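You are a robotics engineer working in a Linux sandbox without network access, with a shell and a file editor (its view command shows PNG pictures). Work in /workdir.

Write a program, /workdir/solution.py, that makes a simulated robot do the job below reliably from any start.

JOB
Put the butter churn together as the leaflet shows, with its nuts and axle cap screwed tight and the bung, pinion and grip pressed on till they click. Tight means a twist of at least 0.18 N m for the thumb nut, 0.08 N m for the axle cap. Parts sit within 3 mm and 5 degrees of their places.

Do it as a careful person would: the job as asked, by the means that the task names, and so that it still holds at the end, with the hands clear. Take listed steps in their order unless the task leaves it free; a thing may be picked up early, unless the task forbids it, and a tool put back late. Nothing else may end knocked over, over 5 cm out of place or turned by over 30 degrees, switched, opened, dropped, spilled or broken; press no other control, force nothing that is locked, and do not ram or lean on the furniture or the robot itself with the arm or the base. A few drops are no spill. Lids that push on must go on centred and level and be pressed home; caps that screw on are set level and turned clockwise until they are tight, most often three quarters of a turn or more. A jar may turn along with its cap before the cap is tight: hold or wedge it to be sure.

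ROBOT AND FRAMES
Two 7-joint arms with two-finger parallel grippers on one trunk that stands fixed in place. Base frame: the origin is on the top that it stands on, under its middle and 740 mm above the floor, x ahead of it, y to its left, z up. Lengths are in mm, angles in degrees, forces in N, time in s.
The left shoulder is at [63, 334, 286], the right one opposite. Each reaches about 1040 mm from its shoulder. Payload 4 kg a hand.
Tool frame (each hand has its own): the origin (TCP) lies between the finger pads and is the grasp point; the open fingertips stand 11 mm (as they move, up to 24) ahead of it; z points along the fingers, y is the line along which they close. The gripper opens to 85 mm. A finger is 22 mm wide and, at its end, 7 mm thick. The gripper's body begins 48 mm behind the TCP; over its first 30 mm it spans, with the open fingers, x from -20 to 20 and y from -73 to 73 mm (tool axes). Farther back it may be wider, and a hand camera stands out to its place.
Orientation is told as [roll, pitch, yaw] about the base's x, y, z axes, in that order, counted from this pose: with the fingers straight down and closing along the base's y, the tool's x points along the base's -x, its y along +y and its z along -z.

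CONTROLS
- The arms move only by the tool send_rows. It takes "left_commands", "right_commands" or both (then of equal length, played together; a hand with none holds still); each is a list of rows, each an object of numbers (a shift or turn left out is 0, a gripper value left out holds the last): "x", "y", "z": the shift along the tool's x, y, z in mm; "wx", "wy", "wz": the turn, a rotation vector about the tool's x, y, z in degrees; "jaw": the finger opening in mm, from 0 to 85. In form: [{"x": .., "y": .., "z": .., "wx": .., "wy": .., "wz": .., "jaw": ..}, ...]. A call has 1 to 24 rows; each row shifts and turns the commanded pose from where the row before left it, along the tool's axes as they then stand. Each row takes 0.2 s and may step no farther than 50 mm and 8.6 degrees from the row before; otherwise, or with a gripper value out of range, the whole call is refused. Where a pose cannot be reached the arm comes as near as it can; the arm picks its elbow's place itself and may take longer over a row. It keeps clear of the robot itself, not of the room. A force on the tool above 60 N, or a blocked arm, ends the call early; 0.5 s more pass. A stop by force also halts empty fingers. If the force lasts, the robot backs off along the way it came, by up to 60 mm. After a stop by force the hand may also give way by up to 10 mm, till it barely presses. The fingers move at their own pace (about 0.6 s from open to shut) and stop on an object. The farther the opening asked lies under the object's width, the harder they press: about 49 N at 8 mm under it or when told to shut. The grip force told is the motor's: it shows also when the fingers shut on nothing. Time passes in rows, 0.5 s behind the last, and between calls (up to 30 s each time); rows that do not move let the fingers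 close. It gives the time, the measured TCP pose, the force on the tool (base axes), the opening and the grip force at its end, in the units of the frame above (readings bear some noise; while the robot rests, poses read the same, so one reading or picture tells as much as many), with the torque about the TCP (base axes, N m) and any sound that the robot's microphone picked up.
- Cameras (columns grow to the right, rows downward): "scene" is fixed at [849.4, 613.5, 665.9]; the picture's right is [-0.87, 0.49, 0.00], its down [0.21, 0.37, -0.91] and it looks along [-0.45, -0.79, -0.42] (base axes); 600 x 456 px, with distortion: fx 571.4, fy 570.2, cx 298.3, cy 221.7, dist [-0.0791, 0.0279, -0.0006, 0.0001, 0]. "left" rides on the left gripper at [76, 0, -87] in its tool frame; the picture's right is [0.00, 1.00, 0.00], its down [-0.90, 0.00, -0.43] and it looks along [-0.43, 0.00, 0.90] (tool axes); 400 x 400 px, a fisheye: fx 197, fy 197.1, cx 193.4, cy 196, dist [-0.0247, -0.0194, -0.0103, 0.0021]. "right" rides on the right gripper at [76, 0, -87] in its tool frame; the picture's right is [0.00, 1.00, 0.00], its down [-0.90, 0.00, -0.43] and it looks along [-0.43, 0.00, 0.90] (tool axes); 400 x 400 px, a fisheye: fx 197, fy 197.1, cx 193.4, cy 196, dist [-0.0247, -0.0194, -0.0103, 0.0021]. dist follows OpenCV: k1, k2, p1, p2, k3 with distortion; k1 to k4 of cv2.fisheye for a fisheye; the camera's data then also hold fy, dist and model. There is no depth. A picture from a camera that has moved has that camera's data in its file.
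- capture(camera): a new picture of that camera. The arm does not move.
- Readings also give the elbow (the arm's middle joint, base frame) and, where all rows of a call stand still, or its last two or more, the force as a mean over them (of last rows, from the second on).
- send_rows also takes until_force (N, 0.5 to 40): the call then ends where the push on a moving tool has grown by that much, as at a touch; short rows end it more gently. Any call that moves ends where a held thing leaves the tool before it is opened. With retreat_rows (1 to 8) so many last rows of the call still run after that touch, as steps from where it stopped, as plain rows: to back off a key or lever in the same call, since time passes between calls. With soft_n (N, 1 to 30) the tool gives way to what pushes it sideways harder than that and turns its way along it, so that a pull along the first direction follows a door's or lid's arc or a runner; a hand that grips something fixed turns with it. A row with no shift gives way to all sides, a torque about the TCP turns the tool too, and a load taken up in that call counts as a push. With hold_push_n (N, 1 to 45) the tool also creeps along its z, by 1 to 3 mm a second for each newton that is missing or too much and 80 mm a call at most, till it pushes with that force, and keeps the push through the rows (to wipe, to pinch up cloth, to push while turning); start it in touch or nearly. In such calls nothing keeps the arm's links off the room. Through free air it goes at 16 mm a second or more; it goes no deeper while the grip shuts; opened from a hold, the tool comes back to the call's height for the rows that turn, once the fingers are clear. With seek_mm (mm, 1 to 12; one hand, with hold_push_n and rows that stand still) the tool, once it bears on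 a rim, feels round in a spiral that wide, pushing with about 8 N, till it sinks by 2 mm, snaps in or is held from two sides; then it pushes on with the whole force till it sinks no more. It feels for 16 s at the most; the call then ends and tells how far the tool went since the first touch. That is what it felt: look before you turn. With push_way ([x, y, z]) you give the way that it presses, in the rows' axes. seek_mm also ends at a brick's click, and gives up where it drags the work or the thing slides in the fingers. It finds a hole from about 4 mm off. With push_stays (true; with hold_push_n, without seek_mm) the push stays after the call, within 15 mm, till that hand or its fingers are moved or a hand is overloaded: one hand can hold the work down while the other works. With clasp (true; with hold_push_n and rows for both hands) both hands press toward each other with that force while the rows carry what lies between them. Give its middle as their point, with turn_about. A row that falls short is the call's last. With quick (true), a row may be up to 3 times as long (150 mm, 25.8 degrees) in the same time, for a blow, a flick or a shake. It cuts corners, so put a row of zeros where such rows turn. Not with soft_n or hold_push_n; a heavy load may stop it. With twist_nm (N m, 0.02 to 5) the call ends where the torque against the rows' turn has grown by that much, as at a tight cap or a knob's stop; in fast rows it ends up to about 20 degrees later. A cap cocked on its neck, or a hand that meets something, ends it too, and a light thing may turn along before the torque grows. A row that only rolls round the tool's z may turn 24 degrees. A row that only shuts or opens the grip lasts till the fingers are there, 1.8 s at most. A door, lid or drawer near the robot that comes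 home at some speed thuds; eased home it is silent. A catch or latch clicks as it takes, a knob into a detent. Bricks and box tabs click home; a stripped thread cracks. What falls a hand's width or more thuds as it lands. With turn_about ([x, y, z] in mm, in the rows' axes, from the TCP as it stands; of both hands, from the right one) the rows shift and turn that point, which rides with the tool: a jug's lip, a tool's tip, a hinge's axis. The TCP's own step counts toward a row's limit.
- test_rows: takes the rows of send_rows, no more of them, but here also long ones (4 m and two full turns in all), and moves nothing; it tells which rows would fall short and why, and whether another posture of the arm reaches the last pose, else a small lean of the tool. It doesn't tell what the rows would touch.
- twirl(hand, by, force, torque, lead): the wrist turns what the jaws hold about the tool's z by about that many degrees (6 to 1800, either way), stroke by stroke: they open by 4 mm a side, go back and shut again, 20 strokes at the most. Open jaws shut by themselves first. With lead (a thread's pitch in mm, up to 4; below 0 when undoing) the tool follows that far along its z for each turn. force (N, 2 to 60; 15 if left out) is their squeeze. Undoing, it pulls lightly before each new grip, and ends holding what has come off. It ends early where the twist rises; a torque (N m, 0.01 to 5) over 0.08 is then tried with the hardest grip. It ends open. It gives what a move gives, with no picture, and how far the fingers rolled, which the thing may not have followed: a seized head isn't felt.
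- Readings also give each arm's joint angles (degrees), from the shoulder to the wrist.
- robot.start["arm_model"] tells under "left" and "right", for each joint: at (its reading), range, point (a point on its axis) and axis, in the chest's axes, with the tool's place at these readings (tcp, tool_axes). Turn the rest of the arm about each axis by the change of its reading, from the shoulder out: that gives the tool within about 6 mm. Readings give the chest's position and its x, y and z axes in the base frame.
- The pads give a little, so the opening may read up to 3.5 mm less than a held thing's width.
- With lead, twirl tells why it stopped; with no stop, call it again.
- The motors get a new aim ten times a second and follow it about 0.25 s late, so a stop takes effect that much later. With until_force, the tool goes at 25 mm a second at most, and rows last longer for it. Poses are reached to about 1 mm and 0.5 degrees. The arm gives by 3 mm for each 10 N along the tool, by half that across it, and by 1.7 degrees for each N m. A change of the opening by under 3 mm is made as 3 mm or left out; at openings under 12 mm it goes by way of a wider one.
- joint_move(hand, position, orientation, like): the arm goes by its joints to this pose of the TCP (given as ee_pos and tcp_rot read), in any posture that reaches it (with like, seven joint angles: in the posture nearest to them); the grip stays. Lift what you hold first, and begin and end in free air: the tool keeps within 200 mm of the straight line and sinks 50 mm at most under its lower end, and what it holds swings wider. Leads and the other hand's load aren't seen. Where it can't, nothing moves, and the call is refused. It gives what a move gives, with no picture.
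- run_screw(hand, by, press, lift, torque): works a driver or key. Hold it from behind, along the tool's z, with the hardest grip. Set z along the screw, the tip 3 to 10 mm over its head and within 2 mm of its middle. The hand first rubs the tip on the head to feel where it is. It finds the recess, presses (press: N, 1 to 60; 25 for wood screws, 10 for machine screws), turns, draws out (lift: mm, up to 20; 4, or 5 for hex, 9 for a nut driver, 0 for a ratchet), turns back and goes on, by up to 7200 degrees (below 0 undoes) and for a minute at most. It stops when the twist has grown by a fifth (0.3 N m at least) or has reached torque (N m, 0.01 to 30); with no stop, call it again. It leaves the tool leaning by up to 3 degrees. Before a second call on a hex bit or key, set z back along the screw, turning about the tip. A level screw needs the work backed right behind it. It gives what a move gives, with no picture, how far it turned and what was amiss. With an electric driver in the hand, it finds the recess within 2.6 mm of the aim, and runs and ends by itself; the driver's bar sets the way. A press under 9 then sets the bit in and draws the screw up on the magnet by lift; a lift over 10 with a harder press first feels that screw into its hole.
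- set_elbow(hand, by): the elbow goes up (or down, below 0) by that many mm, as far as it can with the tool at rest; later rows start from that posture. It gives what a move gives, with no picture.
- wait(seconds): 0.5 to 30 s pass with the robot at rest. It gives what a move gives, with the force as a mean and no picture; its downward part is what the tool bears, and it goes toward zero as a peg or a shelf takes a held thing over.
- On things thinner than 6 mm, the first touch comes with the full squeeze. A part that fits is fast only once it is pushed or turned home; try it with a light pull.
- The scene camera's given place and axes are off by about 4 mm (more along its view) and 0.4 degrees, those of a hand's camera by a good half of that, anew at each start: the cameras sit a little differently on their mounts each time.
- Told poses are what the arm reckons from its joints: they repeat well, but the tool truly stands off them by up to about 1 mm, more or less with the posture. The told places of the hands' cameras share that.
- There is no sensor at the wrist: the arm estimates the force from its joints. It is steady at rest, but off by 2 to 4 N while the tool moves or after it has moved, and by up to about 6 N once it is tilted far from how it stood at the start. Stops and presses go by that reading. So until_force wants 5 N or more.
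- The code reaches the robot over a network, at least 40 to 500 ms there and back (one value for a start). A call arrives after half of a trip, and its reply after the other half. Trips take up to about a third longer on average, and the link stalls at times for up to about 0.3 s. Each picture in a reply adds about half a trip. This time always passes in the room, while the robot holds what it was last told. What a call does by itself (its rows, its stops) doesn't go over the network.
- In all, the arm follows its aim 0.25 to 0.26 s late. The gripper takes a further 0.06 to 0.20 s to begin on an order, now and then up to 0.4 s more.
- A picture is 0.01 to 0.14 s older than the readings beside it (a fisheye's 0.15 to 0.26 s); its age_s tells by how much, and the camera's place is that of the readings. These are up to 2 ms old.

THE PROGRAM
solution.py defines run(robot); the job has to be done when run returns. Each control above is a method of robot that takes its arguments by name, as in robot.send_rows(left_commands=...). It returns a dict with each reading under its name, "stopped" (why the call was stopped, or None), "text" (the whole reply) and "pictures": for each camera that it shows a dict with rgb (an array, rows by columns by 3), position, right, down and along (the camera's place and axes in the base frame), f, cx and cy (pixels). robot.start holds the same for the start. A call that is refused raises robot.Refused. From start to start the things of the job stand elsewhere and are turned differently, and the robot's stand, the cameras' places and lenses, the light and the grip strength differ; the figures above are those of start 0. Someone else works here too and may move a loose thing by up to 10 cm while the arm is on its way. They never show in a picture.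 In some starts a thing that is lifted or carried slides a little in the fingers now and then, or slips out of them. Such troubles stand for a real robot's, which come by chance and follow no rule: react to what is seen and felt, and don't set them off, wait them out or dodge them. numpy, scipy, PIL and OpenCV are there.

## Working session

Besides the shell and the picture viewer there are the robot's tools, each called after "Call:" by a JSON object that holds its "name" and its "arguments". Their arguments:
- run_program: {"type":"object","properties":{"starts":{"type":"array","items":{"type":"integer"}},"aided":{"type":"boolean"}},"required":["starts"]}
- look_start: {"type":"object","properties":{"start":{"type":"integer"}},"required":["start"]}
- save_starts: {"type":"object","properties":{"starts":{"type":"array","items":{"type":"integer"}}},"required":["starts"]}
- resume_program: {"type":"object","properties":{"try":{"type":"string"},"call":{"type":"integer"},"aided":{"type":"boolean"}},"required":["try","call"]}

Start 0 reads:
time: 0.0
left_ee_pos: [537.5, -82.9, 310.0]
left_tcp_rot: [0.1, -0.1, 0.0]
left_ft_force: [0.0, 0.0, 0.0]
left_wrist_torque: [0.0, 0.0, 0.0]
left_grip_width: 85.3
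left_grasp_force: 0.1
left_joint angles: [37.3, 51.1, -15.8, 27.5, 12.6, 102.2, 135.4]
left_elbow: [323.1, 136.9, 551.2]
right_ee_pos: [416.9, -516.0, 280.4]
right_tcp_rot: [0.0, 0.0, 0.0]
right_ft_force: [0.0, 0.0, 0.0]
right_wrist_torque: [0.0, 0.0, 0.0]
right_grip_width: 85.3
right_grasp_force: 0.2
right_joint angles: [0.4, 16.0, 36.7, 95.6, -10.0, 71.7, -141.6]
right_elbow: [179.1, -336.1, 689.0]
chest position: [-0.1, 0.1, 285.8]
chest axes: [[1.0, -0.0002, 0.0], [0.0002, 1.0, 0.0], [0.0, 0.0, 1.0]]
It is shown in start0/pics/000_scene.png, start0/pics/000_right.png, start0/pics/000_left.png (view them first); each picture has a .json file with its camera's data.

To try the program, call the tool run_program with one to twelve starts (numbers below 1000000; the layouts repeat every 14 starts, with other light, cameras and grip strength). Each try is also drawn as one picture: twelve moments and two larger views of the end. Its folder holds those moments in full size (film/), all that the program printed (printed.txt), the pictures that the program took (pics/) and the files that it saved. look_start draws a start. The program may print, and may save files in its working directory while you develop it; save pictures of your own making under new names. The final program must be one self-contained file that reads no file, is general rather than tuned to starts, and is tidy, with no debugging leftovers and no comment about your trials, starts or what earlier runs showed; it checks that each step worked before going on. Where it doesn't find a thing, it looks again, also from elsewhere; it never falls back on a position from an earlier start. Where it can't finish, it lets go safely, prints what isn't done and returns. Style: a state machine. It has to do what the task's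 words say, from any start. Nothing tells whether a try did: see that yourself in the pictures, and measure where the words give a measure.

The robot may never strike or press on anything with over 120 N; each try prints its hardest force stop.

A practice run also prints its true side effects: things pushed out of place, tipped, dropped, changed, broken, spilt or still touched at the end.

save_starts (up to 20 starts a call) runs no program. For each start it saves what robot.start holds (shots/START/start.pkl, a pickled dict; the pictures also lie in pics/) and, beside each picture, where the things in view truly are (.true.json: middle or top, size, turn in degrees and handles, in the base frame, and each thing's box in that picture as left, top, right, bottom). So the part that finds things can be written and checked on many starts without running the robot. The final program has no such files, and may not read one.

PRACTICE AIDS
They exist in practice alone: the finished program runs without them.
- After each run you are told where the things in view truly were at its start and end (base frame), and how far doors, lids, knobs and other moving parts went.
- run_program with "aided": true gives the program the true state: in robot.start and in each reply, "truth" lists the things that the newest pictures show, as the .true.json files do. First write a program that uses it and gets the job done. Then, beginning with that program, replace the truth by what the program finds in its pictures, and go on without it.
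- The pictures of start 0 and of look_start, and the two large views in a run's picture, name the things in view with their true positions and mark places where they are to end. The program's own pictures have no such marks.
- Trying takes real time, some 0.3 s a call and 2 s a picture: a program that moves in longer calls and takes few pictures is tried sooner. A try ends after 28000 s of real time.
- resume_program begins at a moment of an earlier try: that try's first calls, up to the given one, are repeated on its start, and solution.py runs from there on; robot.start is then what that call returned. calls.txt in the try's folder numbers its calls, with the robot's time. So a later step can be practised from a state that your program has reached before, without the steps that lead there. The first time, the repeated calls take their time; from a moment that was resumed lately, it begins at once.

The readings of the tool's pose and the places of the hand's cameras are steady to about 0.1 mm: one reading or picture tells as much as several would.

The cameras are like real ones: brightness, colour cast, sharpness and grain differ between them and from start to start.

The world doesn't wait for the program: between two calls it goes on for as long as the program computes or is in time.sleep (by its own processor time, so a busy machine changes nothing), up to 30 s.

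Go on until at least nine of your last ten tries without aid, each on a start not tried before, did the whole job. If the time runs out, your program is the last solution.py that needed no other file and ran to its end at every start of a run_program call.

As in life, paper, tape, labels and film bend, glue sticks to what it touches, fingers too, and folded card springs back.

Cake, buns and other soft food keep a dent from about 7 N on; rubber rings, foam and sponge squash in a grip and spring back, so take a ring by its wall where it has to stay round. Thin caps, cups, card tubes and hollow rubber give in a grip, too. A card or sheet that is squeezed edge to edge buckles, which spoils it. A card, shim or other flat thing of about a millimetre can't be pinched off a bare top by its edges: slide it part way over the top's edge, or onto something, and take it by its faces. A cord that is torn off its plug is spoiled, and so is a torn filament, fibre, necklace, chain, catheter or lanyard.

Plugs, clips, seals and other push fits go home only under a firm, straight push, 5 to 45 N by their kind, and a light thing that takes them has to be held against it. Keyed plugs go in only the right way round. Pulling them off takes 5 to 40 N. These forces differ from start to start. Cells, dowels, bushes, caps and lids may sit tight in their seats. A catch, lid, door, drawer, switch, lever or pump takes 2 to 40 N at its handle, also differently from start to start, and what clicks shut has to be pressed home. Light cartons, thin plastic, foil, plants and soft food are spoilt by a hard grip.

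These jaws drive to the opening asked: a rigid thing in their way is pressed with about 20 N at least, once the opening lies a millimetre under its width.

```bash
cd /workdir; ls -laR . | head -60; for f in start0/pics/*.json; do echo $f; cat $f; echo; done; nproc; free -g; python3 -c "import sys, numpy, scipy, cv2, PIL; print(sys.version, numpy.__version__, scipy.__version__, cv2.__version__, PIL.__version__)"; pip list 2>/dev/null
```

```text
.:
total 16
drwxr-xr-x  4 agent agent 4096 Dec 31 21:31 .
drwxr-xr-x 22 root  root  4096 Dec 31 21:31 ..
drwxr-xr-x  2 agent agent 4096 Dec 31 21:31 pics
drwxr-xr-x  3 agent agent 4096 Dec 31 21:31 start0

./pics:
total 8
drwxr-xr-x 2 agent agent 4096 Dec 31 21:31 .
drwxr-xr-x 4 agent agent 4096 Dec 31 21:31 ..

./start0:
total 12
drwxr-xr-x 3 agent agent 4096 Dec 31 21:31 .
drwxr-xr-x 4 agent agent 4096 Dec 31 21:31 ..
drwxr-xr-x 2 agent agent 4096 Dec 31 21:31 pics

./start0/pics:
total 828
drwxr-xr-x 2 agent agent   4096 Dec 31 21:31 .
drwxr-xr-x 3 agent agent   4096 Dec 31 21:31 ..
-rw-r--r-- 1 agent agent    267 Jan  1  1970 000_left.json
-rw-r--r-- 1 agent agent 217678 Jan  1  1970 000_left.png
-rw-r--r-- 1 agent agent    272 Jan  1  1970 000_right.json
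-rw-r--r-- 1 agent agent 211668 Jan  1  1970 000_right.png
-rw-r--r-- 1 agent agent    273 Jan  1  1970 000_scene.json
-rw-r--r-- 1 agent agent 392409 Jan  1  1970 000_scene.png
start0/pics/000_left.json
{"position": [461.4, -83.1, 397.2], "right": [0.001, 1.0, 0.0008], "down": [0.9019, -0.0013, 0.432], "along": [0.432, 0.0003, -0.9019], "f": 197.0, "cx": 193.4, "cy": 196.0, "fy": 197.1, "dist": [-0.0247, -0.0194, -0.0103, 0.0021], "model": "fisheye", "age_s": 0.216}
start0/pics/000_right.json
{"position": [341.4, -515.7, 367.3], "right": [0.0016, 1.0, 0.0002], "down": [0.9026, -0.0015, 0.4305], "along": [0.4305, -0.0005, -0.9026], "f": 197.0, "cx": 193.4, "cy": 196.0, "fy": 197.1, "dist": [-0.0247, -0.0194, -0.0103, 0.0021], "model": "fisheye", "age_s": 0.168}
start0/pics/000_scene.json
{"position": [849.4, 613.5, 665.9], "right": [-0.8699, 0.4932, 0.0], "down": [0.208, 0.3669, -0.9067], "along": [-0.4472, -0.7888, -0.4217], "f": 571.4, "cx": 298.3, "cy": 221.7, "fy": 570.2, "dist": [-0.0791, 0.0279, -0.0006, 0.0001, 0], "model": "radial", "age_s": 0.098}
2
               total        used        free      shared  buff/cache   available
Mem:               3           0           3           0           0           3
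Swap:              0           0           0
3.13.15 (main, Aug  5 2026, 12:25:43) [GCC 15.3.0] 2.3.5 1.16.1 4.12.0 12.3.0
```

View /workdir/start0/pics/000_scene.png

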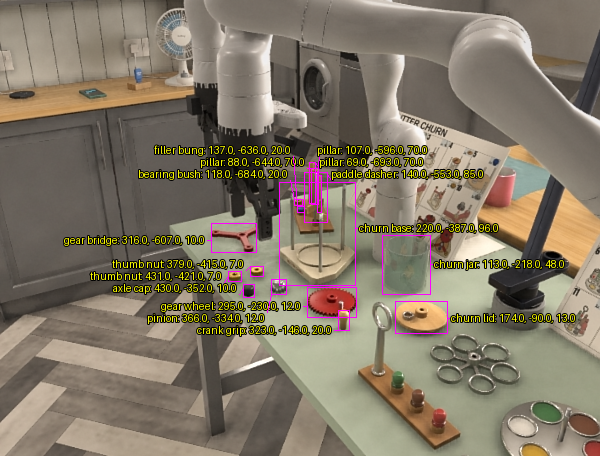

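View /workdir/start0/pics/000_right.png

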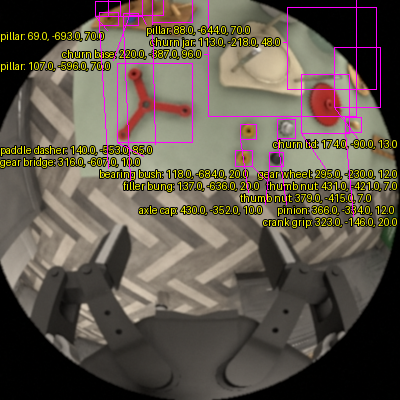

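View /workdir/start0/pics/000_left.png

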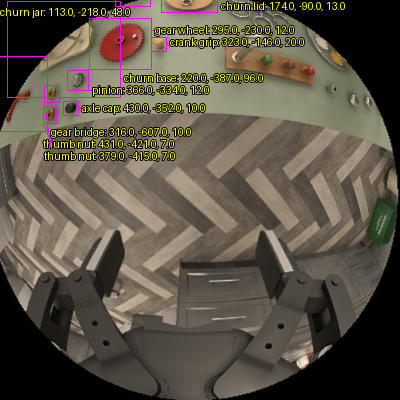

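Call:
{"name": "save_starts", "arguments": {"starts": [0,1,2,3,4,5,6,7,8,9,10,11,12,13]}}

```text
shots/0: start.pkl, pics/000_scene.true.json, pics/000_right.true.json, pics/000_left.true.json
shots/1: start.pkl, pics/000_scene.true.json, pics/000_right.true.json, pics/000_left.true.json
shots/2: start.pkl, pics/000_scene.true.json, pics/000_right.true.json, pics/000_left.true.json
shots/3: start.pkl, pics/000_scene.true.json, pics/000_right.true.json, pics/000_left.true.json
shots/4: start.pkl, pics/000_scene.true.json, pics/000_right.true.json, pics/000_left.true.json
shots/5: start.pkl, pics/000_scene.true.json, pics/000_right.true.json, pics/000_left.true.json
shots/6: start.pkl, pics/000_scene.true.json, pics/000_right.true.json, pics/000_left.true.json
shots/7: start.pkl, pics/000_scene.true.json, pics/000_right.true.json, pics/000_left.true.json
shots/8: start.pkl, pics/000_scene.true.json, pics/000_right.true.json, pics/000_left.true.json
shots/9: start.pkl, pics/000_scene.true.json, pics/000_right.true.json, pics/000_left.true.json
shots/10: start.pkl, pics/000_scene.true.json, pics/000_right.true.json, pics/000_left.true.json
shots/11: start.pkl, pics/000_scene.true.json, pics/000_right.true.json, pics/000_left.true.json
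shots/12: start.pkl, pics/000_scene.true.json, pics/000_right.true.json, pics/000_left.true.json
shots/13: start.pkl, pics/000_scene.true.json, pics/000_right.true.json, pics/000_left.true.json
```

Call:
{"name": "look_start", "arguments": {"start": 1}}

```text
time: 0.0
left_ee_pos: [452.7, -81.0, 327.4]
left_tcp_rot: [0.0, 0.0, 0.0]
left_ft_force: [0.0, 0.0, 0.0]
left_wrist_torque: [0.0, 0.0, 0.0]
left_grip_width: 85.2
left_grasp_force: 0.1
left_joint angles: [50.4, 37.1, 10.0, 50.2, -6.0, 93.0, 137.3]
left_elbow: [227.0, 137.1, 621.0]
right_ee_pos: [407.2, -632.3, 281.4]
right_tcp_rot: [0.0, 0.0, 0.0]
right_ft_force: [0.0, 0.0, 0.0]
right_wrist_torque: [0.0, 0.0, 0.0]
right_grip_width: 85.2
right_grasp_force: 0.0
right_joint angles: [-34.9, 22.0, 9.3, 83.9, -3.6, 74.5, -135.5]
right_elbow: [187.0, -425.2, 676.1]
chest position: [0.0, 0.2, 285.9]
chest axes: [[1.0, -0.0002, 0.0], [0.0002, 1.0, 0.0], [0.0, 0.0, 1.0]]
pictures: runs/002_start1/pics/000_scene.png, runs/002_start1/pics/000_right.png, runs/002_start1/pics/000_left.png
```

```bash
cd /workdir; ls -R shots/0 runs pics | head -50; cat shots/0/pics/000_scene.true.json; echo; python3 -c "
import pickle
d=pickle.load(open('shots/0/start.pkl','rb'))
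for k,v in d.items():
    if k=='pictures':
        for c,p in v.items(): print(c,{kk:(vv.shape if hasattr(vv,'shape') and vv.ndim>1 else vv) for kk,vv in p.items()})
    else: print(k,v)
"
```

```text
pics:

runs:
002_start1

runs/002_start1:
pics

runs/002_start1/pics:
000_left.json
000_left.png
000_right.json
000_right.png
000_scene.json
000_scene.png

shots/0:
pics
start.pkl

shots/0/pics:
000_left.json
000_left.png
000_left.true.json
000_right.json
000_right.png
000_right.true.json
000_scene.json
000_scene.png
000_scene.true.json
{"time_s": 0.0, "things": [{"name": "churn base", "centre": [220.0, -387.0, 96.0], "size": [168.0, 152.0, 192.0], "yaw": 91.0, "tilt": 0, "foot_top_z": [0.0, 192.0], "box": [279, 182, 355, 285]}, {"name": "churn jar", "centre": [113.0, -218.0, 48.0], "size": [96.0, 96.0, 95.0], "yaw": 88.0, "tilt": 0, "foot_top_z": [0.0, 95.0], "box": [382, 235, 430, 294]}, {"name": "paddle dasher", "centre": [140.0, -553.0, 85.0], "size": [70.0, 70.0, 149.0], "yaw": 114.0, "tilt": 0, "foot_top_z": [10.0, 159.0], "box": [304, 172, 327, 222]}, {"name": "churn lid", "centre": [174.0, -90.0, 13.0], "size": [102.0, 101.0, 25.0], "yaw": 79.0, "tilt": 0, "foot_top_z": [0.0, 25.0], "box": [395, 301, 447, 333]}, {"name": "pillar", "centre": [69.0, -693.0, 70.0], "size": [18.0, 17.0, 120.0], "yaw": 69.0, "tilt": 0, "foot_top_z": [10.0, 130.0], "box": [309, 162, 315, 203]}, {"name": "pillar", "centre": [88.0, -644.0, 70.0], "size": [18.0, 17.0, 120.0], "yaw": 69.0, "tilt": 0, "foot_top_z": [10.0, 130.0], "box": [311, 168, 318, 204]}, {"name": "pillar", "centre": [107.0, -596.0, 70.0], "size": [18.0, 17.0, 120.0], "yaw": 69.0, "tilt": 0, "foot_top_z": [10.0, 130.0], "box": [317, 175, 321, 212]}, {"name": "gear bridge", "centre": [316.0, -607.0, 10.0], "size": [148.0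, 125.0, 19.0], "yaw": 108.0, "tilt": 0, "foot_top_z": [0.0, 19.0], "box": [211, 223, 256, 252]}, {"name": "bearing bush", "centre": [118.0, -684.0, 20.0], "size": [22.0, 21.0, 18.0], "yaw": 69.0, "tilt": 0, "foot_top_z": [11.0, 29.0], "box": [294, 199, 302, 205]}, {"name": "gear wheel", "centre": [295.0, -230.0, 12.0], "size": [102.0, 103.0, 24.0], "yaw": 90.0, "tilt": 0, "foot_top_z": [0.0, 24.0], "box": [307, 287, 356, 317]}, {"name": "filler bung", "centre": [137.0, -636.0, 20.0], "size": [21.0, 21.0, 17.0], "yaw": 69.0, "tilt": 0, "foot_top_z": [11.0, 28.0], "box": [297, 206, 304, 212]}, {"name": "thumb nut", "centre": [431.0, -421.0, 7.0], "size": [28.0, 28.0, 14.0], "yaw": 75.0, "tilt": 0, "foot_top_z": [0.0, 14.0], "box": [228, 271, 241, 281]}, {"name": "thumb nut", "centre": [379.0, -415.0, 7.0], "size": [28.0, 28.0, 14.0], "yaw": 68.0, "tilt": 0, "foot_top_z": [0.0, 14.0], "box": [250, 266, 263, 276]}, {"name": "pinion", "centre": [366.0, -334.0, 12.0], "size": [34.0, 34.0, 23.0], "yaw": 91.0, "tilt": 0, "foot_top_z": [0.0, 23.0], "box": [271, 279, 286, 294]}, {"name": "axle cap", "centre": [430.0, -352.0, 10.0], "size": [24.0, 24.0, 19.0], "yaw": 119.0, "tilt": 0, "foot_top_z": [0.0, 19.0], "box": [243, 284, 254, 297]}, {"name": "crank grip", "centre": [323.0, -146.0, 20.0], "size": [20.0, 20.0, 40.0], "yaw": 58.0, "tilt": 0, "foot_top_z": [0.0, 40.0], "box": [338, 310, 349, 330]}]}
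stopped None
text time: 0.0
left_ee_pos: [537.5, -82.9, 310.0]
left_tcp_rot: [0.1, -0.1, 0.0]
left_ft_force: [0.0, 0.0, 0.0]
left_wrist_torque: [0.0, 0.0, 0.0]
left_grip_width: 85.3
left_grasp_force: 0.1
left_joint angles: [37.3, 51.1, -15.8, 27.5, 12.6, 102.2, 135.4]
left_elbow: [323.1, 136.9, 551.2]
right_ee_pos: [416.9, -516.0, 280.4]
right_tcp_rot: [0.0, 0.0, 0.0]
right_ft_force: [0.0, 0.0, 0.0]
right_wrist_torque: [0.0, 0.0, 0.0]
right_grip_width: 85.3
right_grasp_force: 0.2
right_joint angles: [0.4, 16.0, 36.7, 95.6, -10.0, 71.7, -141.6]
right_elbow: [179.1, -336.1, 689.0]
chest position: [-0.1, 0.1, 285.8]
chest axes: [[1.0, -0.0002, 0.0], [0.0002, 1.0, 0.0], [0.0, 0.0, 1.0]]
time 0.0
left_ee_pos [537.5, -82.9, 310.0]
left_tcp_rot [0.1, -0.1, 0.0]
left_ft_force [0.0, 0.0, 0.0]
left_wrist_torque [0.0, 0.0, 0.0]
left_grip_width 85.3
left_grasp_force 0.1
left_joint angles [37.3, 51.1, -15.8, 27.5, 12.6, 102.2, 135.4]
left_elbow [323.1, 136.9, 551.2]
right_ee_pos [416.9, -516.0, 280.4]
right_tcp_rot [0.0, 0.0, 0.0]
right_ft_force [0.0, 0.0, 0.0]
right_wrist_torque [0.0, 0.0, 0.0]
right_grip_width 85.3
right_grasp_force 0.2
right_joint angles [0.4, 16.0, 36.7, 95.6, -10.0, 71.7, -141.6]
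right_elbow [179.1, -336.1, 689.0]
chest position [-0.1, 0.1, 285.8]
chest axes [[1.0, -0.0002, 0.0], [0.0002, 1.0, 0.0], [0.0, 0.0, 1.0]]
scene {'position': array([849.4, 613.5, 665.9]), 'right': array([-0.8699,  0.4932,  0.    ]), 'down': array([ 0.208 ,  0.3669, -0.9067]), 'along': array([-0.4472, -0.7888, -0.4217]), 'f': 571.4, 'cx': 298.3, 'cy': 221.7, 'fy': 570.2, 'dist': array([-0.0791,  0.0279, -0.0006,  0.0001,  0.    ]), 'model': 'radial', 'age_s': 0.098, 'rgb': (456, 600, 3)}
right {'position': array([ 341.4, -515.7,  367.3]), 'right': array([1.6e-03, 1.0e+00, 2.0e-04]), 'down': array([ 0.9026, -0.0015,  0.4305]), 'along': array([ 4.305e-01, -5.000e-04, -9.026e-01]), 'f': 197.0, 'cx': 193.4, 'cy': 196.0, 'fy': 197.1, 'dist': array([-0.0247, -0.0194, -0.0103,  0.0021]), 'model': 'fisheye', 'age_s': 0.168, 'rgb': (400, 400, 3)}
left {'position': array([461.4, -83.1, 397.2]), 'right': array([1.e-03, 1.e+00, 8.e-04]), 'down': array([ 0.9019, -0.0013,  0.432 ]), 'along': array([ 4.320e-01,  3.000e-04, -9.019e-01]), 'f': 197.0, 'cx': 193.4, 'cy': 196.0, 'fy': 197.1, 'dist': array([-0.0247, -0.0194, -0.0103,  0.0021]), 'model': 'fisheye', 'age_s': 0.216, 'rgb': (400, 400, 3)}
arm_model {'left': {'at': [37.26, 51.09, -15.76, 27.45, 12.62, 102.2, 135.38], 'range': [[-175.0, 175.0], [-126.0, 126.0], [-175.0, 175.0], [2.0, 145.0], [-175.0, 175.0], [-117.0, 117.0], [-175.0, 175.0]], 'point': [[60.0, 330.0, -128.3], [63.3, 334.3, 0.0], [197.4, 240.2, 132.2], [323.1, 136.9, 265.7], [463.5, -10.4, 311.3], [537.0, -83.3, 333.7], [537.3, -83.2, 166.3]], 'axis': [[0.0, 0.0, -1.0], [0.6055, 0.7959, 0.0], [0.6193, -0.4711, 0.6282], [0.7185, 0.6626, -0.2114], [0.6955, -0.6865, 0.2122], [0.7022, 0.712, 0.0022], [0.0021, 0.001, -1.0]], 'slides': [False, False, False, False, False, False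, False], 'tcp': [537.6, -83.1, 24.2], 'tool_axes': [[-1.0, -0.0004, -0.0021], [-0.0004, 1.0, 0.001], [0.0021, 0.001, -1.0]]}, 'right': {'at': [0.38, 15.96, 36.72, 95.6, -9.99, 71.73, -141.57], 'range': [[-175.0, 175.0], [-126.0, 126.0], [-175.0, 175.0], [2.0, 145.0], [-175.0, 175.0], [-117.0, 117.0], [-175.0, 175.0]], 'point': [[60.0, -330.0, -128.3], [60.0, -335.4, 0.0], [117.9, -341.4, 202.3], [179.4, -335.9, 403.5], [338.1, -453.7, 337.2], [417.0, -516.1, 304.0], [417.2, -516.0, 136.6]], 'axis': [[0.0, 0.0, 1.0], [-0.0066, 1.0, 0.0], [-0.275, -0.0018, -0.9615], [0.5696, 0.8053, -0.1644], [-0.744, 0.5902, 0.3132], [0.6216, 0.7833, 0.0004], [-0.0006, -0.0001, 1.0]], 'slides': [False, False, False, False, False, False, False], 'tcp': [417.3, -516.0, -5.5], 'tool_axes': [[-1.0, 0.0001, -0.0006], [0.0001, 1.0, 0.0001], [0.0006, 0.0001, -1.0]]}}
```

View /workdir/runs/002_start1/pics/000_scene.png

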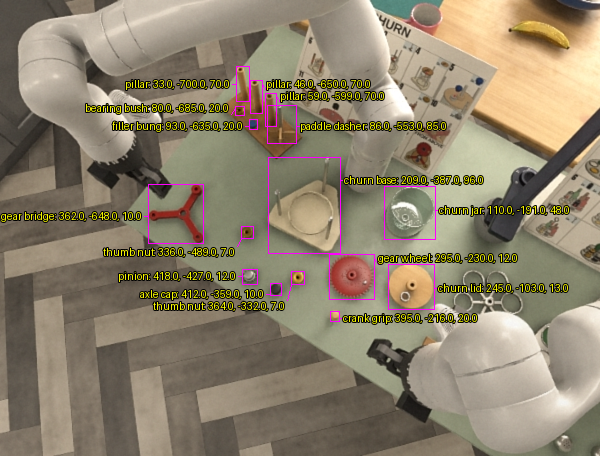

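```bash
cd /workdir; cat > /tmp/tab.py <<'E'
import json,pickle,numpy as np
for s in range(14):
    d=pickle.load(open(f'shots/{s}/start.pkl','rb'))
    th={}
    for c in ['scene','left','right']:
        for t in json.load(open(f'shots/{s}/pics/000_{c}.true.json'))['things']:
            th[(t['name'],tuple(t['centre']))]=t
    print('start',s,'cam',d['pictures']['scene']['position'],round(d['pictures']['scene']['f']),'L',d['left_ee_pos'],'R',d['right_ee_pos'], d['chest position'])
    print('   ',' | '.join(f"{t['name'].split()[-1]} {int(t['centre'][0])},{int(t['centre'][1])} y{int(t['yaw'])}" for k,t in sorted(th.items())))
E
python3 /tmp/tab.py
python3 - <<'E'
import pickle,numpy as np,cv2
ims=[]
for s in range(14):
    d=pickle.load(open(f'/workdir/shots/{s}/start.pkl','rb'))
    ims.append(d['pictures']['scene']['rgb'])
for k in range(0,14,6):
    g=ims[k:k+6]
    while len(g)<6: g.append(np.zeros_like(g[0]))
    m=np.vstack([np.hstack(g[:3]),np.hstack(g[3:])])
    cv2.imwrite(f'/workdir/pics/sc_{k}.png',m[:,:,::-1])
E
```

```text
start 0 cam [849.4 613.5 665.9] 571 L [537.5, -82.9, 310.0] R [416.9, -516.0, 280.4] [-0.1, 0.1, 285.8]
    cap 430,-352 y119 | bush 118,-684 y69 | base 220,-387 y91 | jar 113,-218 y88 | lid 174,-90 y79 | grip 323,-146 y58 | bung 137,-636 y69 | bridge 316,-607 y108 | wheel 295,-230 y90 | dasher 140,-553 y114 | pillar 69,-693 y69 | pillar 88,-644 y69 | pillar 107,-596 y69 | pinion 366,-334 y91 | nut 379,-415 y68 | nut 431,-421 y75
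start 1 cam [ 531.9 -223.6 1001.8] 444 L [452.7, -81.0, 327.4] R [407.2, -632.3, 281.4] [0.0, 0.2, 285.9]
    cap 412,-359 y76 | bush 80,-685 y76 | base 209,-387 y93 | jar 110,-191 y95 | lid 245,-103 y88 | grip 395,-216 y104 | bung 93,-635 y76 | bridge 362,-648 y96 | wheel 295,-230 y90 | dasher 86,-553 y121 | pillar 33,-700 y76 | pillar 46,-650 y76 | pillar 59,-599 y76 | pinion 418,-427 y89 | nut 336,-489 y79 | nut 364,-332 y104
start 2 cam [ 1150.9 -1221.6  1312. ] 571 L [543.4, -3.3, 302.4] R [437.6, -572.9, 299.5] [-0.0, 0.2, 285.7]
    cap 424,-318 y129 | bush 104,-691 y66 | base 210,-395 y90 | jar 93,-204 y63 | lid 246,-104 y93 | grip 371,-218 y77 | bung 125,-643 y66 | bridge 295,-607 y79 | wheel 246,-236 y84 | dasher 132,-561 y111 | pillar 55,-698 y66 | pillar 76,-650 y66 | pillar 97,-603 y66 | pinion 350,-361 y111 | nut 361,-487 y80 | nut 381,-417 y91
start 3 cam [ 885.1  208.7 1135.3] 571 L [544.0, -1.0, 304.5] R [380.1, -498.4, 307.9] [-0.1, -0.0, 285.7]
    cap 391,-246 y70 | bush 79,-630 y89 | base 227,-389 y85 | jar 170,-225 y86 | lid 185,-96 y70 | grip 328,-111 y125 | bung 79,-578 y89 | bridge 270,-645 y124 | wheel 295,-230 y90 | dasher 53,-500 y134 | pillar 36,-656 y89 | pillar 37,-604 y89 | pillar 37,-552 y89 | pinion 346,-320 y88 | nut 387,-501 y120 | nut 418,-383 y67
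start 4 cam [ 602.3 -276.4  978.5] 461 L [371.6, -56.6, 256.9] R [429.8, -558.9, 351.8] [0.0, -0.1, 285.8]
    cap 400,-239 y101 | bush 131,-659 y114 | base 209,-391 y91 | jar 119,-204 y84 | lid 283,-103 y73 | grip 391,-143 y89 | bung 110,-611 y114 | bridge 365,-643 y97 | wheel 258,-236 y92 | dasher 54,-551 y159 | pillar 61,-604 y114 | pillar 82,-652 y114 | pillar 103,-700 y114 | pinion 382,-364 y108 | nut 322,-515 y103 | nut 374,-432 y67
start 5 cam [-112.   -36.7  802.1] 250 L [541.9, -41.6, 312.5] R [378.8, -499.8, 336.9] [-0.0, 0.1, 285.9]
    cap 417,-327 y103 | bush 108,-690 y77 | base 210,-395 y90 | jar 81,-206 y87 | lid 215,-98 y100 | grip 369,-252 y78 | bung 119,-640 y77 | bridge 262,-644 y95 | wheel 288,-233 y93 | dasher 109,-558 y122 | pillar 61,-707 y77 | pillar 72,-656 y77 | pillar 84,-605 y77 | pinion 427,-414 y83 | nut 322,-525 y87 | nut 326,-356 y64
start 6 cam [ 516.3 -548.9 1059.6] 514 L [542.8, -31.3, 343.5] R [61.6, -676.4, 355.2] [0.0, -0.1, 285.9]
    cap 432,-306 y87 | bush 141,-692 y91 | base 203,-387 y94 | jar 80,-207 y91 | lid 175,-83 y82 | grip 435,-234 y100 | bung 140,-640 y91 | bridge 287,-650 y66 | wheel 295,-230 y90 | dasher 112,-563 y136 | pillar 98,-615 y91 | pillar 99,-719 y91 | pillar 99,-667 y91 | pinion 369,-356 y86 | nut 237,-512 y98 | nut 407,-475 y120
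start 7 cam [645.3  64.8 853.6] 534 L [376.1, -2.3, 352.6] R [373.3, -504.4, 345.9] [0.0, -0.0, 285.9]
    cap 404,-239 y88 | bush 133,-649 y117 | base 212,-386 y95 | jar 92,-205 y95 | lid 200,-78 y91 | grip 375,-183 y93 | bung 109,-602 y117 | bridge 356,-642 y89 | wheel 295,-230 y90 | dasher 49,-545 y162 | pillar 60,-599 y117 | pillar 84,-645 y117 | pillar 107,-691 y117 | pinion 391,-365 y104 | nut 326,-528 y80 | nut 392,-493 y99
start 8 cam [ 761.8 -890.6  697.1] 476 L [542.7, -33.0, 342.9] R [167.5, -663.0, 347.5] [-0.0, 0.1, 285.9]
    cap 378,-225 y85 | bush 184,-620 y97 | base 210,-345 y90 | jar 83,-178 y67 | lid 153,-41 y98 | grip 307,-68 y56 | bung 178,-568 y97 | bridge 298,-611 y82 | wheel 275,-187 y93 | dasher 142,-494 y142 | pillar 133,-547 y97 | pillar 139,-599 y97 | pillar 145,-650 y97 | pinion 400,-279 y111 | nut 323,-477 y95 | nut 336,-287 y58
start 9 cam [709.6  18.5 860.7] 571 L [542.4, -33.5, 287.7] R [393.7, -487.5, 353.5] [-0.0, -0.1, 285.6]
    cap 386,-268 y125 | bush 105,-693 y79 | base 210,-395 y90 | jar 83,-196 y72 | lid 261,-102 y108 | grip 382,-177 y86 | bung 115,-642 y79 | bridge 303,-646 y89 | wheel 300,-240 y89 | dasher 102,-560 y124 | pillar 59,-711 y79 | pillar 69,-659 y79 | pillar 78,-608 y79 | pinion 332,-330 y90 | nut 239,-524 y125 | nut 350,-413 y57
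start 10 cam [ 610.5 -435.1  988.5] 446 L [540.8, -59.8, 281.8] R [61.9, -676.5, 356.5] [-0.0, 0.1, 285.8]
    cap 402,-284 y113 | bush 135,-651 y108 | base 231,-388 y95 | jar 76,-202 y72 | lid 313,-96 y85 | grip 383,-233 y74 | bung 119,-601 y108 | bridge 273,-640 y84 | wheel 295,-230 y90 | dasher 69,-536 y153 | pillar 71,-590 y108 | pillar 87,-639 y108 | pillar 103,-689 y108 | pinion 378,-361 y65 | nut 358,-489 y91 | nut 422,-443 y120
start 11 cam [-119.6  -56.2  810.3] 267 L [372.8, -52.0, 345.8] R [422.9, -463.4, 323.3] [0.1, -0.0, 285.9]
    cap 385,-266 y70 | bush 120,-663 y98 | base 225,-387 y85 | jar 103,-190 y70 | lid 240,-95 y92 | grip 405,-207 y112 | bung 112,-611 y98 | bridge 315,-633 y114 | wheel 295,-230 y90 | dasher 74,-538 y143 | pillar 67,-591 y98 | pillar 74,-643 y98 | pillar 82,-694 y98 | pinion 371,-333 y116 | nut 358,-424 y100 | nut 420,-439 y74
start 12 cam [ 833.5  192.6 1151.4] 571 L [542.5, -18.9, 294.7] R [416.3, -626.4, 282.7] [0.1, -0.0, 285.9]
    cap 352,-395 y57 | bush 100,-685 y68 | base 210,-395 y90 | jar 89,-208 y100 | lid 271,-105 y105 | grip 403,-255 y64 | bung 119,-637 y68 | bridge 317,-599 y78 | wheel 236,-240 y86 | dasher 123,-554 y113 | pillar 51,-694 y68 | pillar 70,-645 y68 | pillar 90,-597 y68 | pinion 340,-317 y71 | nut 347,-456 y64 | nut 427,-472 y63
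start 13 cam [831.5 558.3 835.3] 571 L [542.6, -23.2, 344.6] R [388.6, -560.5, 296.2] [-0.0, -0.2, 285.9]
    cap 393,-240 y94 | bush 112,-672 y99 | base 217,-388 y85 | jar 101,-206 y93 | lid 233,-88 y78 | grip 386,-177 y96 | bung 103,-621 y99 | bridge 259,-596 y95 | wheel 295,-230 y90 | dasher 64,-548 y144 | pillar 58,-602 y99 | pillar 66,-653 y99 | pillar 75,-705 y99 | pinion 365,-331 y112 | nut 361,-435 y71 | nut 418,-475 y67
```

View /workdir/pics/sc_0.png

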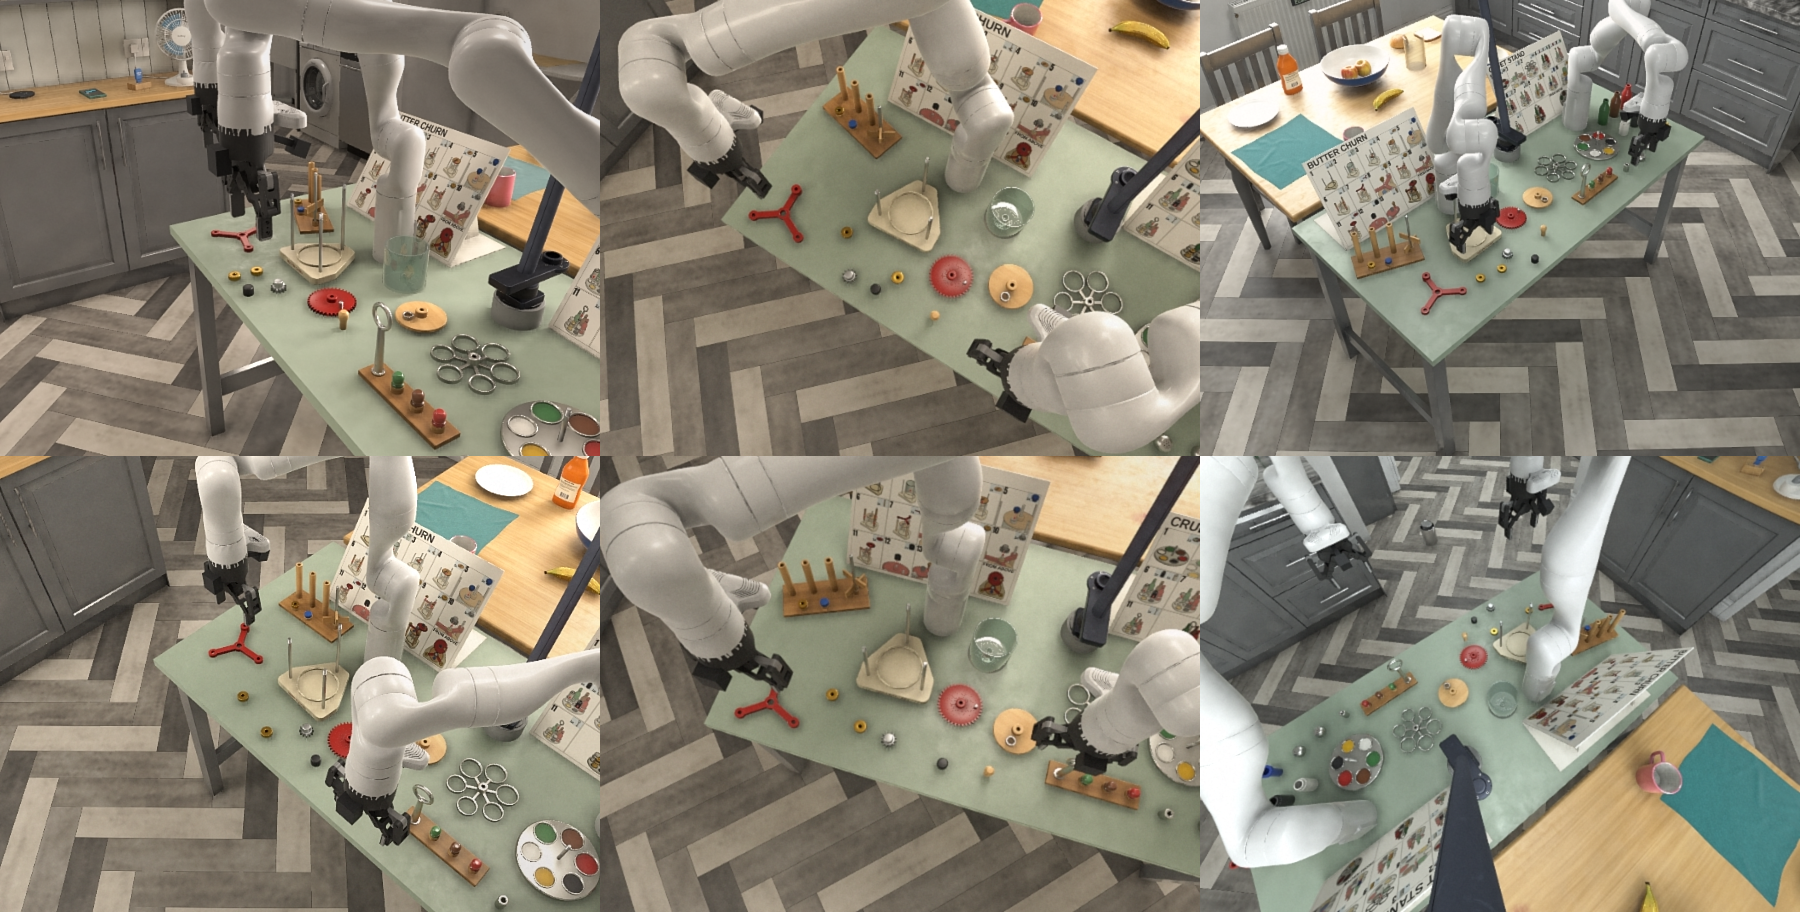

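View /workdir/pics/sc_6.png

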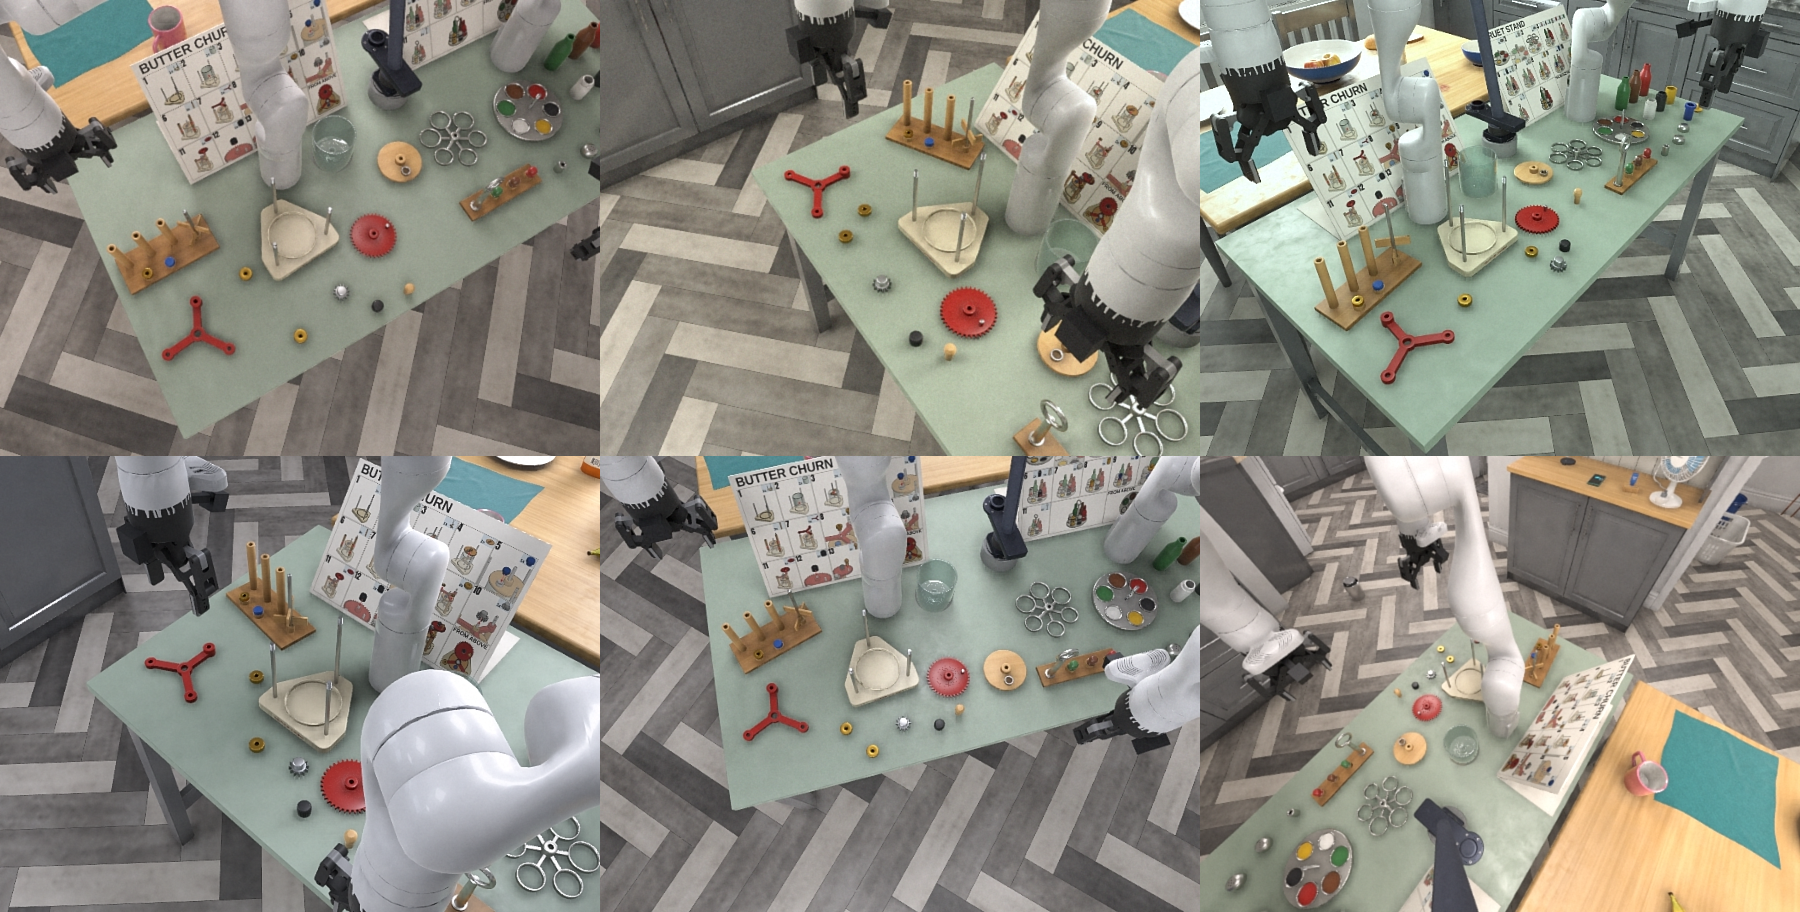

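```bash
mkdir -p /workdir/dev; cd /workdir; cat > dev/geo.py <<'E'
import numpy as np, cv2, pickle, json
from scipy.spatial.transform import Rotation as Rot
def load(s): return pickle.load(open(f'/workdir/shots/{s}/start.pkl','rb'))
def camR(p): return np.array([p['right'],p['down'],p['along']],float)
def project(p,P):
    P=np.atleast_2d(np.asarray(P,float)); c=(P-np.array(p['position']))@camR(p).T
    d=p['dist']
    if p['model']=='fisheye':
        r=np.hypot(c[:,0],c[:,1]); t=np.arctan2(r,c[:,2]); t2=t*t
        td=t*(1+t2*(d[0]+t2*(d[1]+t2*(d[2]+t2*d[3])))); s=td/np.maximum(r,1e-9)
        x=c[:,0]*s;y=c[:,1]*s
    else:
        x0=c[:,0]/c[:,2];y0=c[:,1]/c[:,2];r2=x0*x0+y0*y0
        k=1+r2*(d[0]+r2*(d[1]+r2*d[4]))
        x=x0*k+2*d[2]*x0*y0+d[3]*(r2+2*x0*x0); y=y0*k+d[2]*(r2+2*y0*y0)+2*d[3]*x0*y0
    return np.stack([p['f']*x+p['cx'],p['fy']*y+p['cy']],1)
def rays(p,uv):
    uv=np.atleast_2d(np.asarray(uv,float)); K=np.array([[p['f'],0,p['cx']],[0,p['fy'],p['cy']],[0,0,1]])
    if p['model']=='fisheye': n=cv2.fisheye.undistortPoints(uv[None],K,np.array(p['dist'],float))[0]
    else: n=cv2.undistortPoints(uv[:,None],K,np.array(p['dist'],float))[:,0]
    v=np.c_[n,np.ones(len(n))]@camR(p); return v/np.linalg.norm(v,axis=1,keepdims=True)
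def onz(p,uv,z=0):
    v=rays(p,uv); o=np.array(p['position']); return o+v*((z-o[2])/v[:,2:3])
def ortho(p,x0,x1,y0,y1,z=0,s=1.0):
    xs=np.arange(x0,x1,s); ys=np.arange(y0,y1,s)
    X,Y=np.meshgrid(xs,ys,indexing='ij')
    uv=project(p,np.c_[X.ravel(),Y.ravel(),np.full(X.size,z)]).reshape(*X.shape,2).astype(np.float32)
    return cv2.remap(p['rgb'],uv[...,0],uv[...,1],cv2.INTER_CUBIC)
def loadpic(path):
    p=json.load(open(path.replace('.png','.json'))); p['rgb']=cv2.imread(path)[:,:,::-1].copy(); return p
def save(name,im): cv2.imwrite(name,np.ascontiguousarray(im[:,:,::-1]) if im.ndim==3 else im)
E
cd dev; python3 - <<'E'
from geo import *
p=load(6)['pictures']['scene']
print(onz(p,[[193,182],[347,110]]))
p10=load(10)['pictures']['scene']
print(onz(p10,[[152,140],[328,104]]))
p8=load(8)['pictures']['scene']
print(onz(p8,[[143,240]]))
for s in [0,1,6,8,9,10]:
    p=load(s)['pictures']['scene']
print(rays(p,[[0,0]]))
ims=[]
for s,(x,y) in [(6,(120,0)),(8,(60,40)),(9,(300,0)),(10,(110,0))]:
    p=load(s)['pictures']['scene']
    ims.append(cv2.resize(p['rgb'][y:y+220,x:x+260],None,fx=3.4,fy=3.4,interpolation=cv2.INTER_CUBIC))
save('../pics/leaf0.png',np.vstack([np.hstack(ims[:2]),np.hstack(ims[2:])]))
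E
```

```text
[[ -11.78953979 -526.75651499    0.        ]
 [  -3.55752098 -126.66634908    0.        ]]
[[-4.54060476e+01 -6.51938745e+02  0.00000000e+00]
 [-3.61192843e+01 -1.88239418e+02 -1.13686838e-13]]
[[  -6.6439698  -521.16189176    0.        ]]
[[-0.73739155 -0.35427134 -0.57510478]]
```

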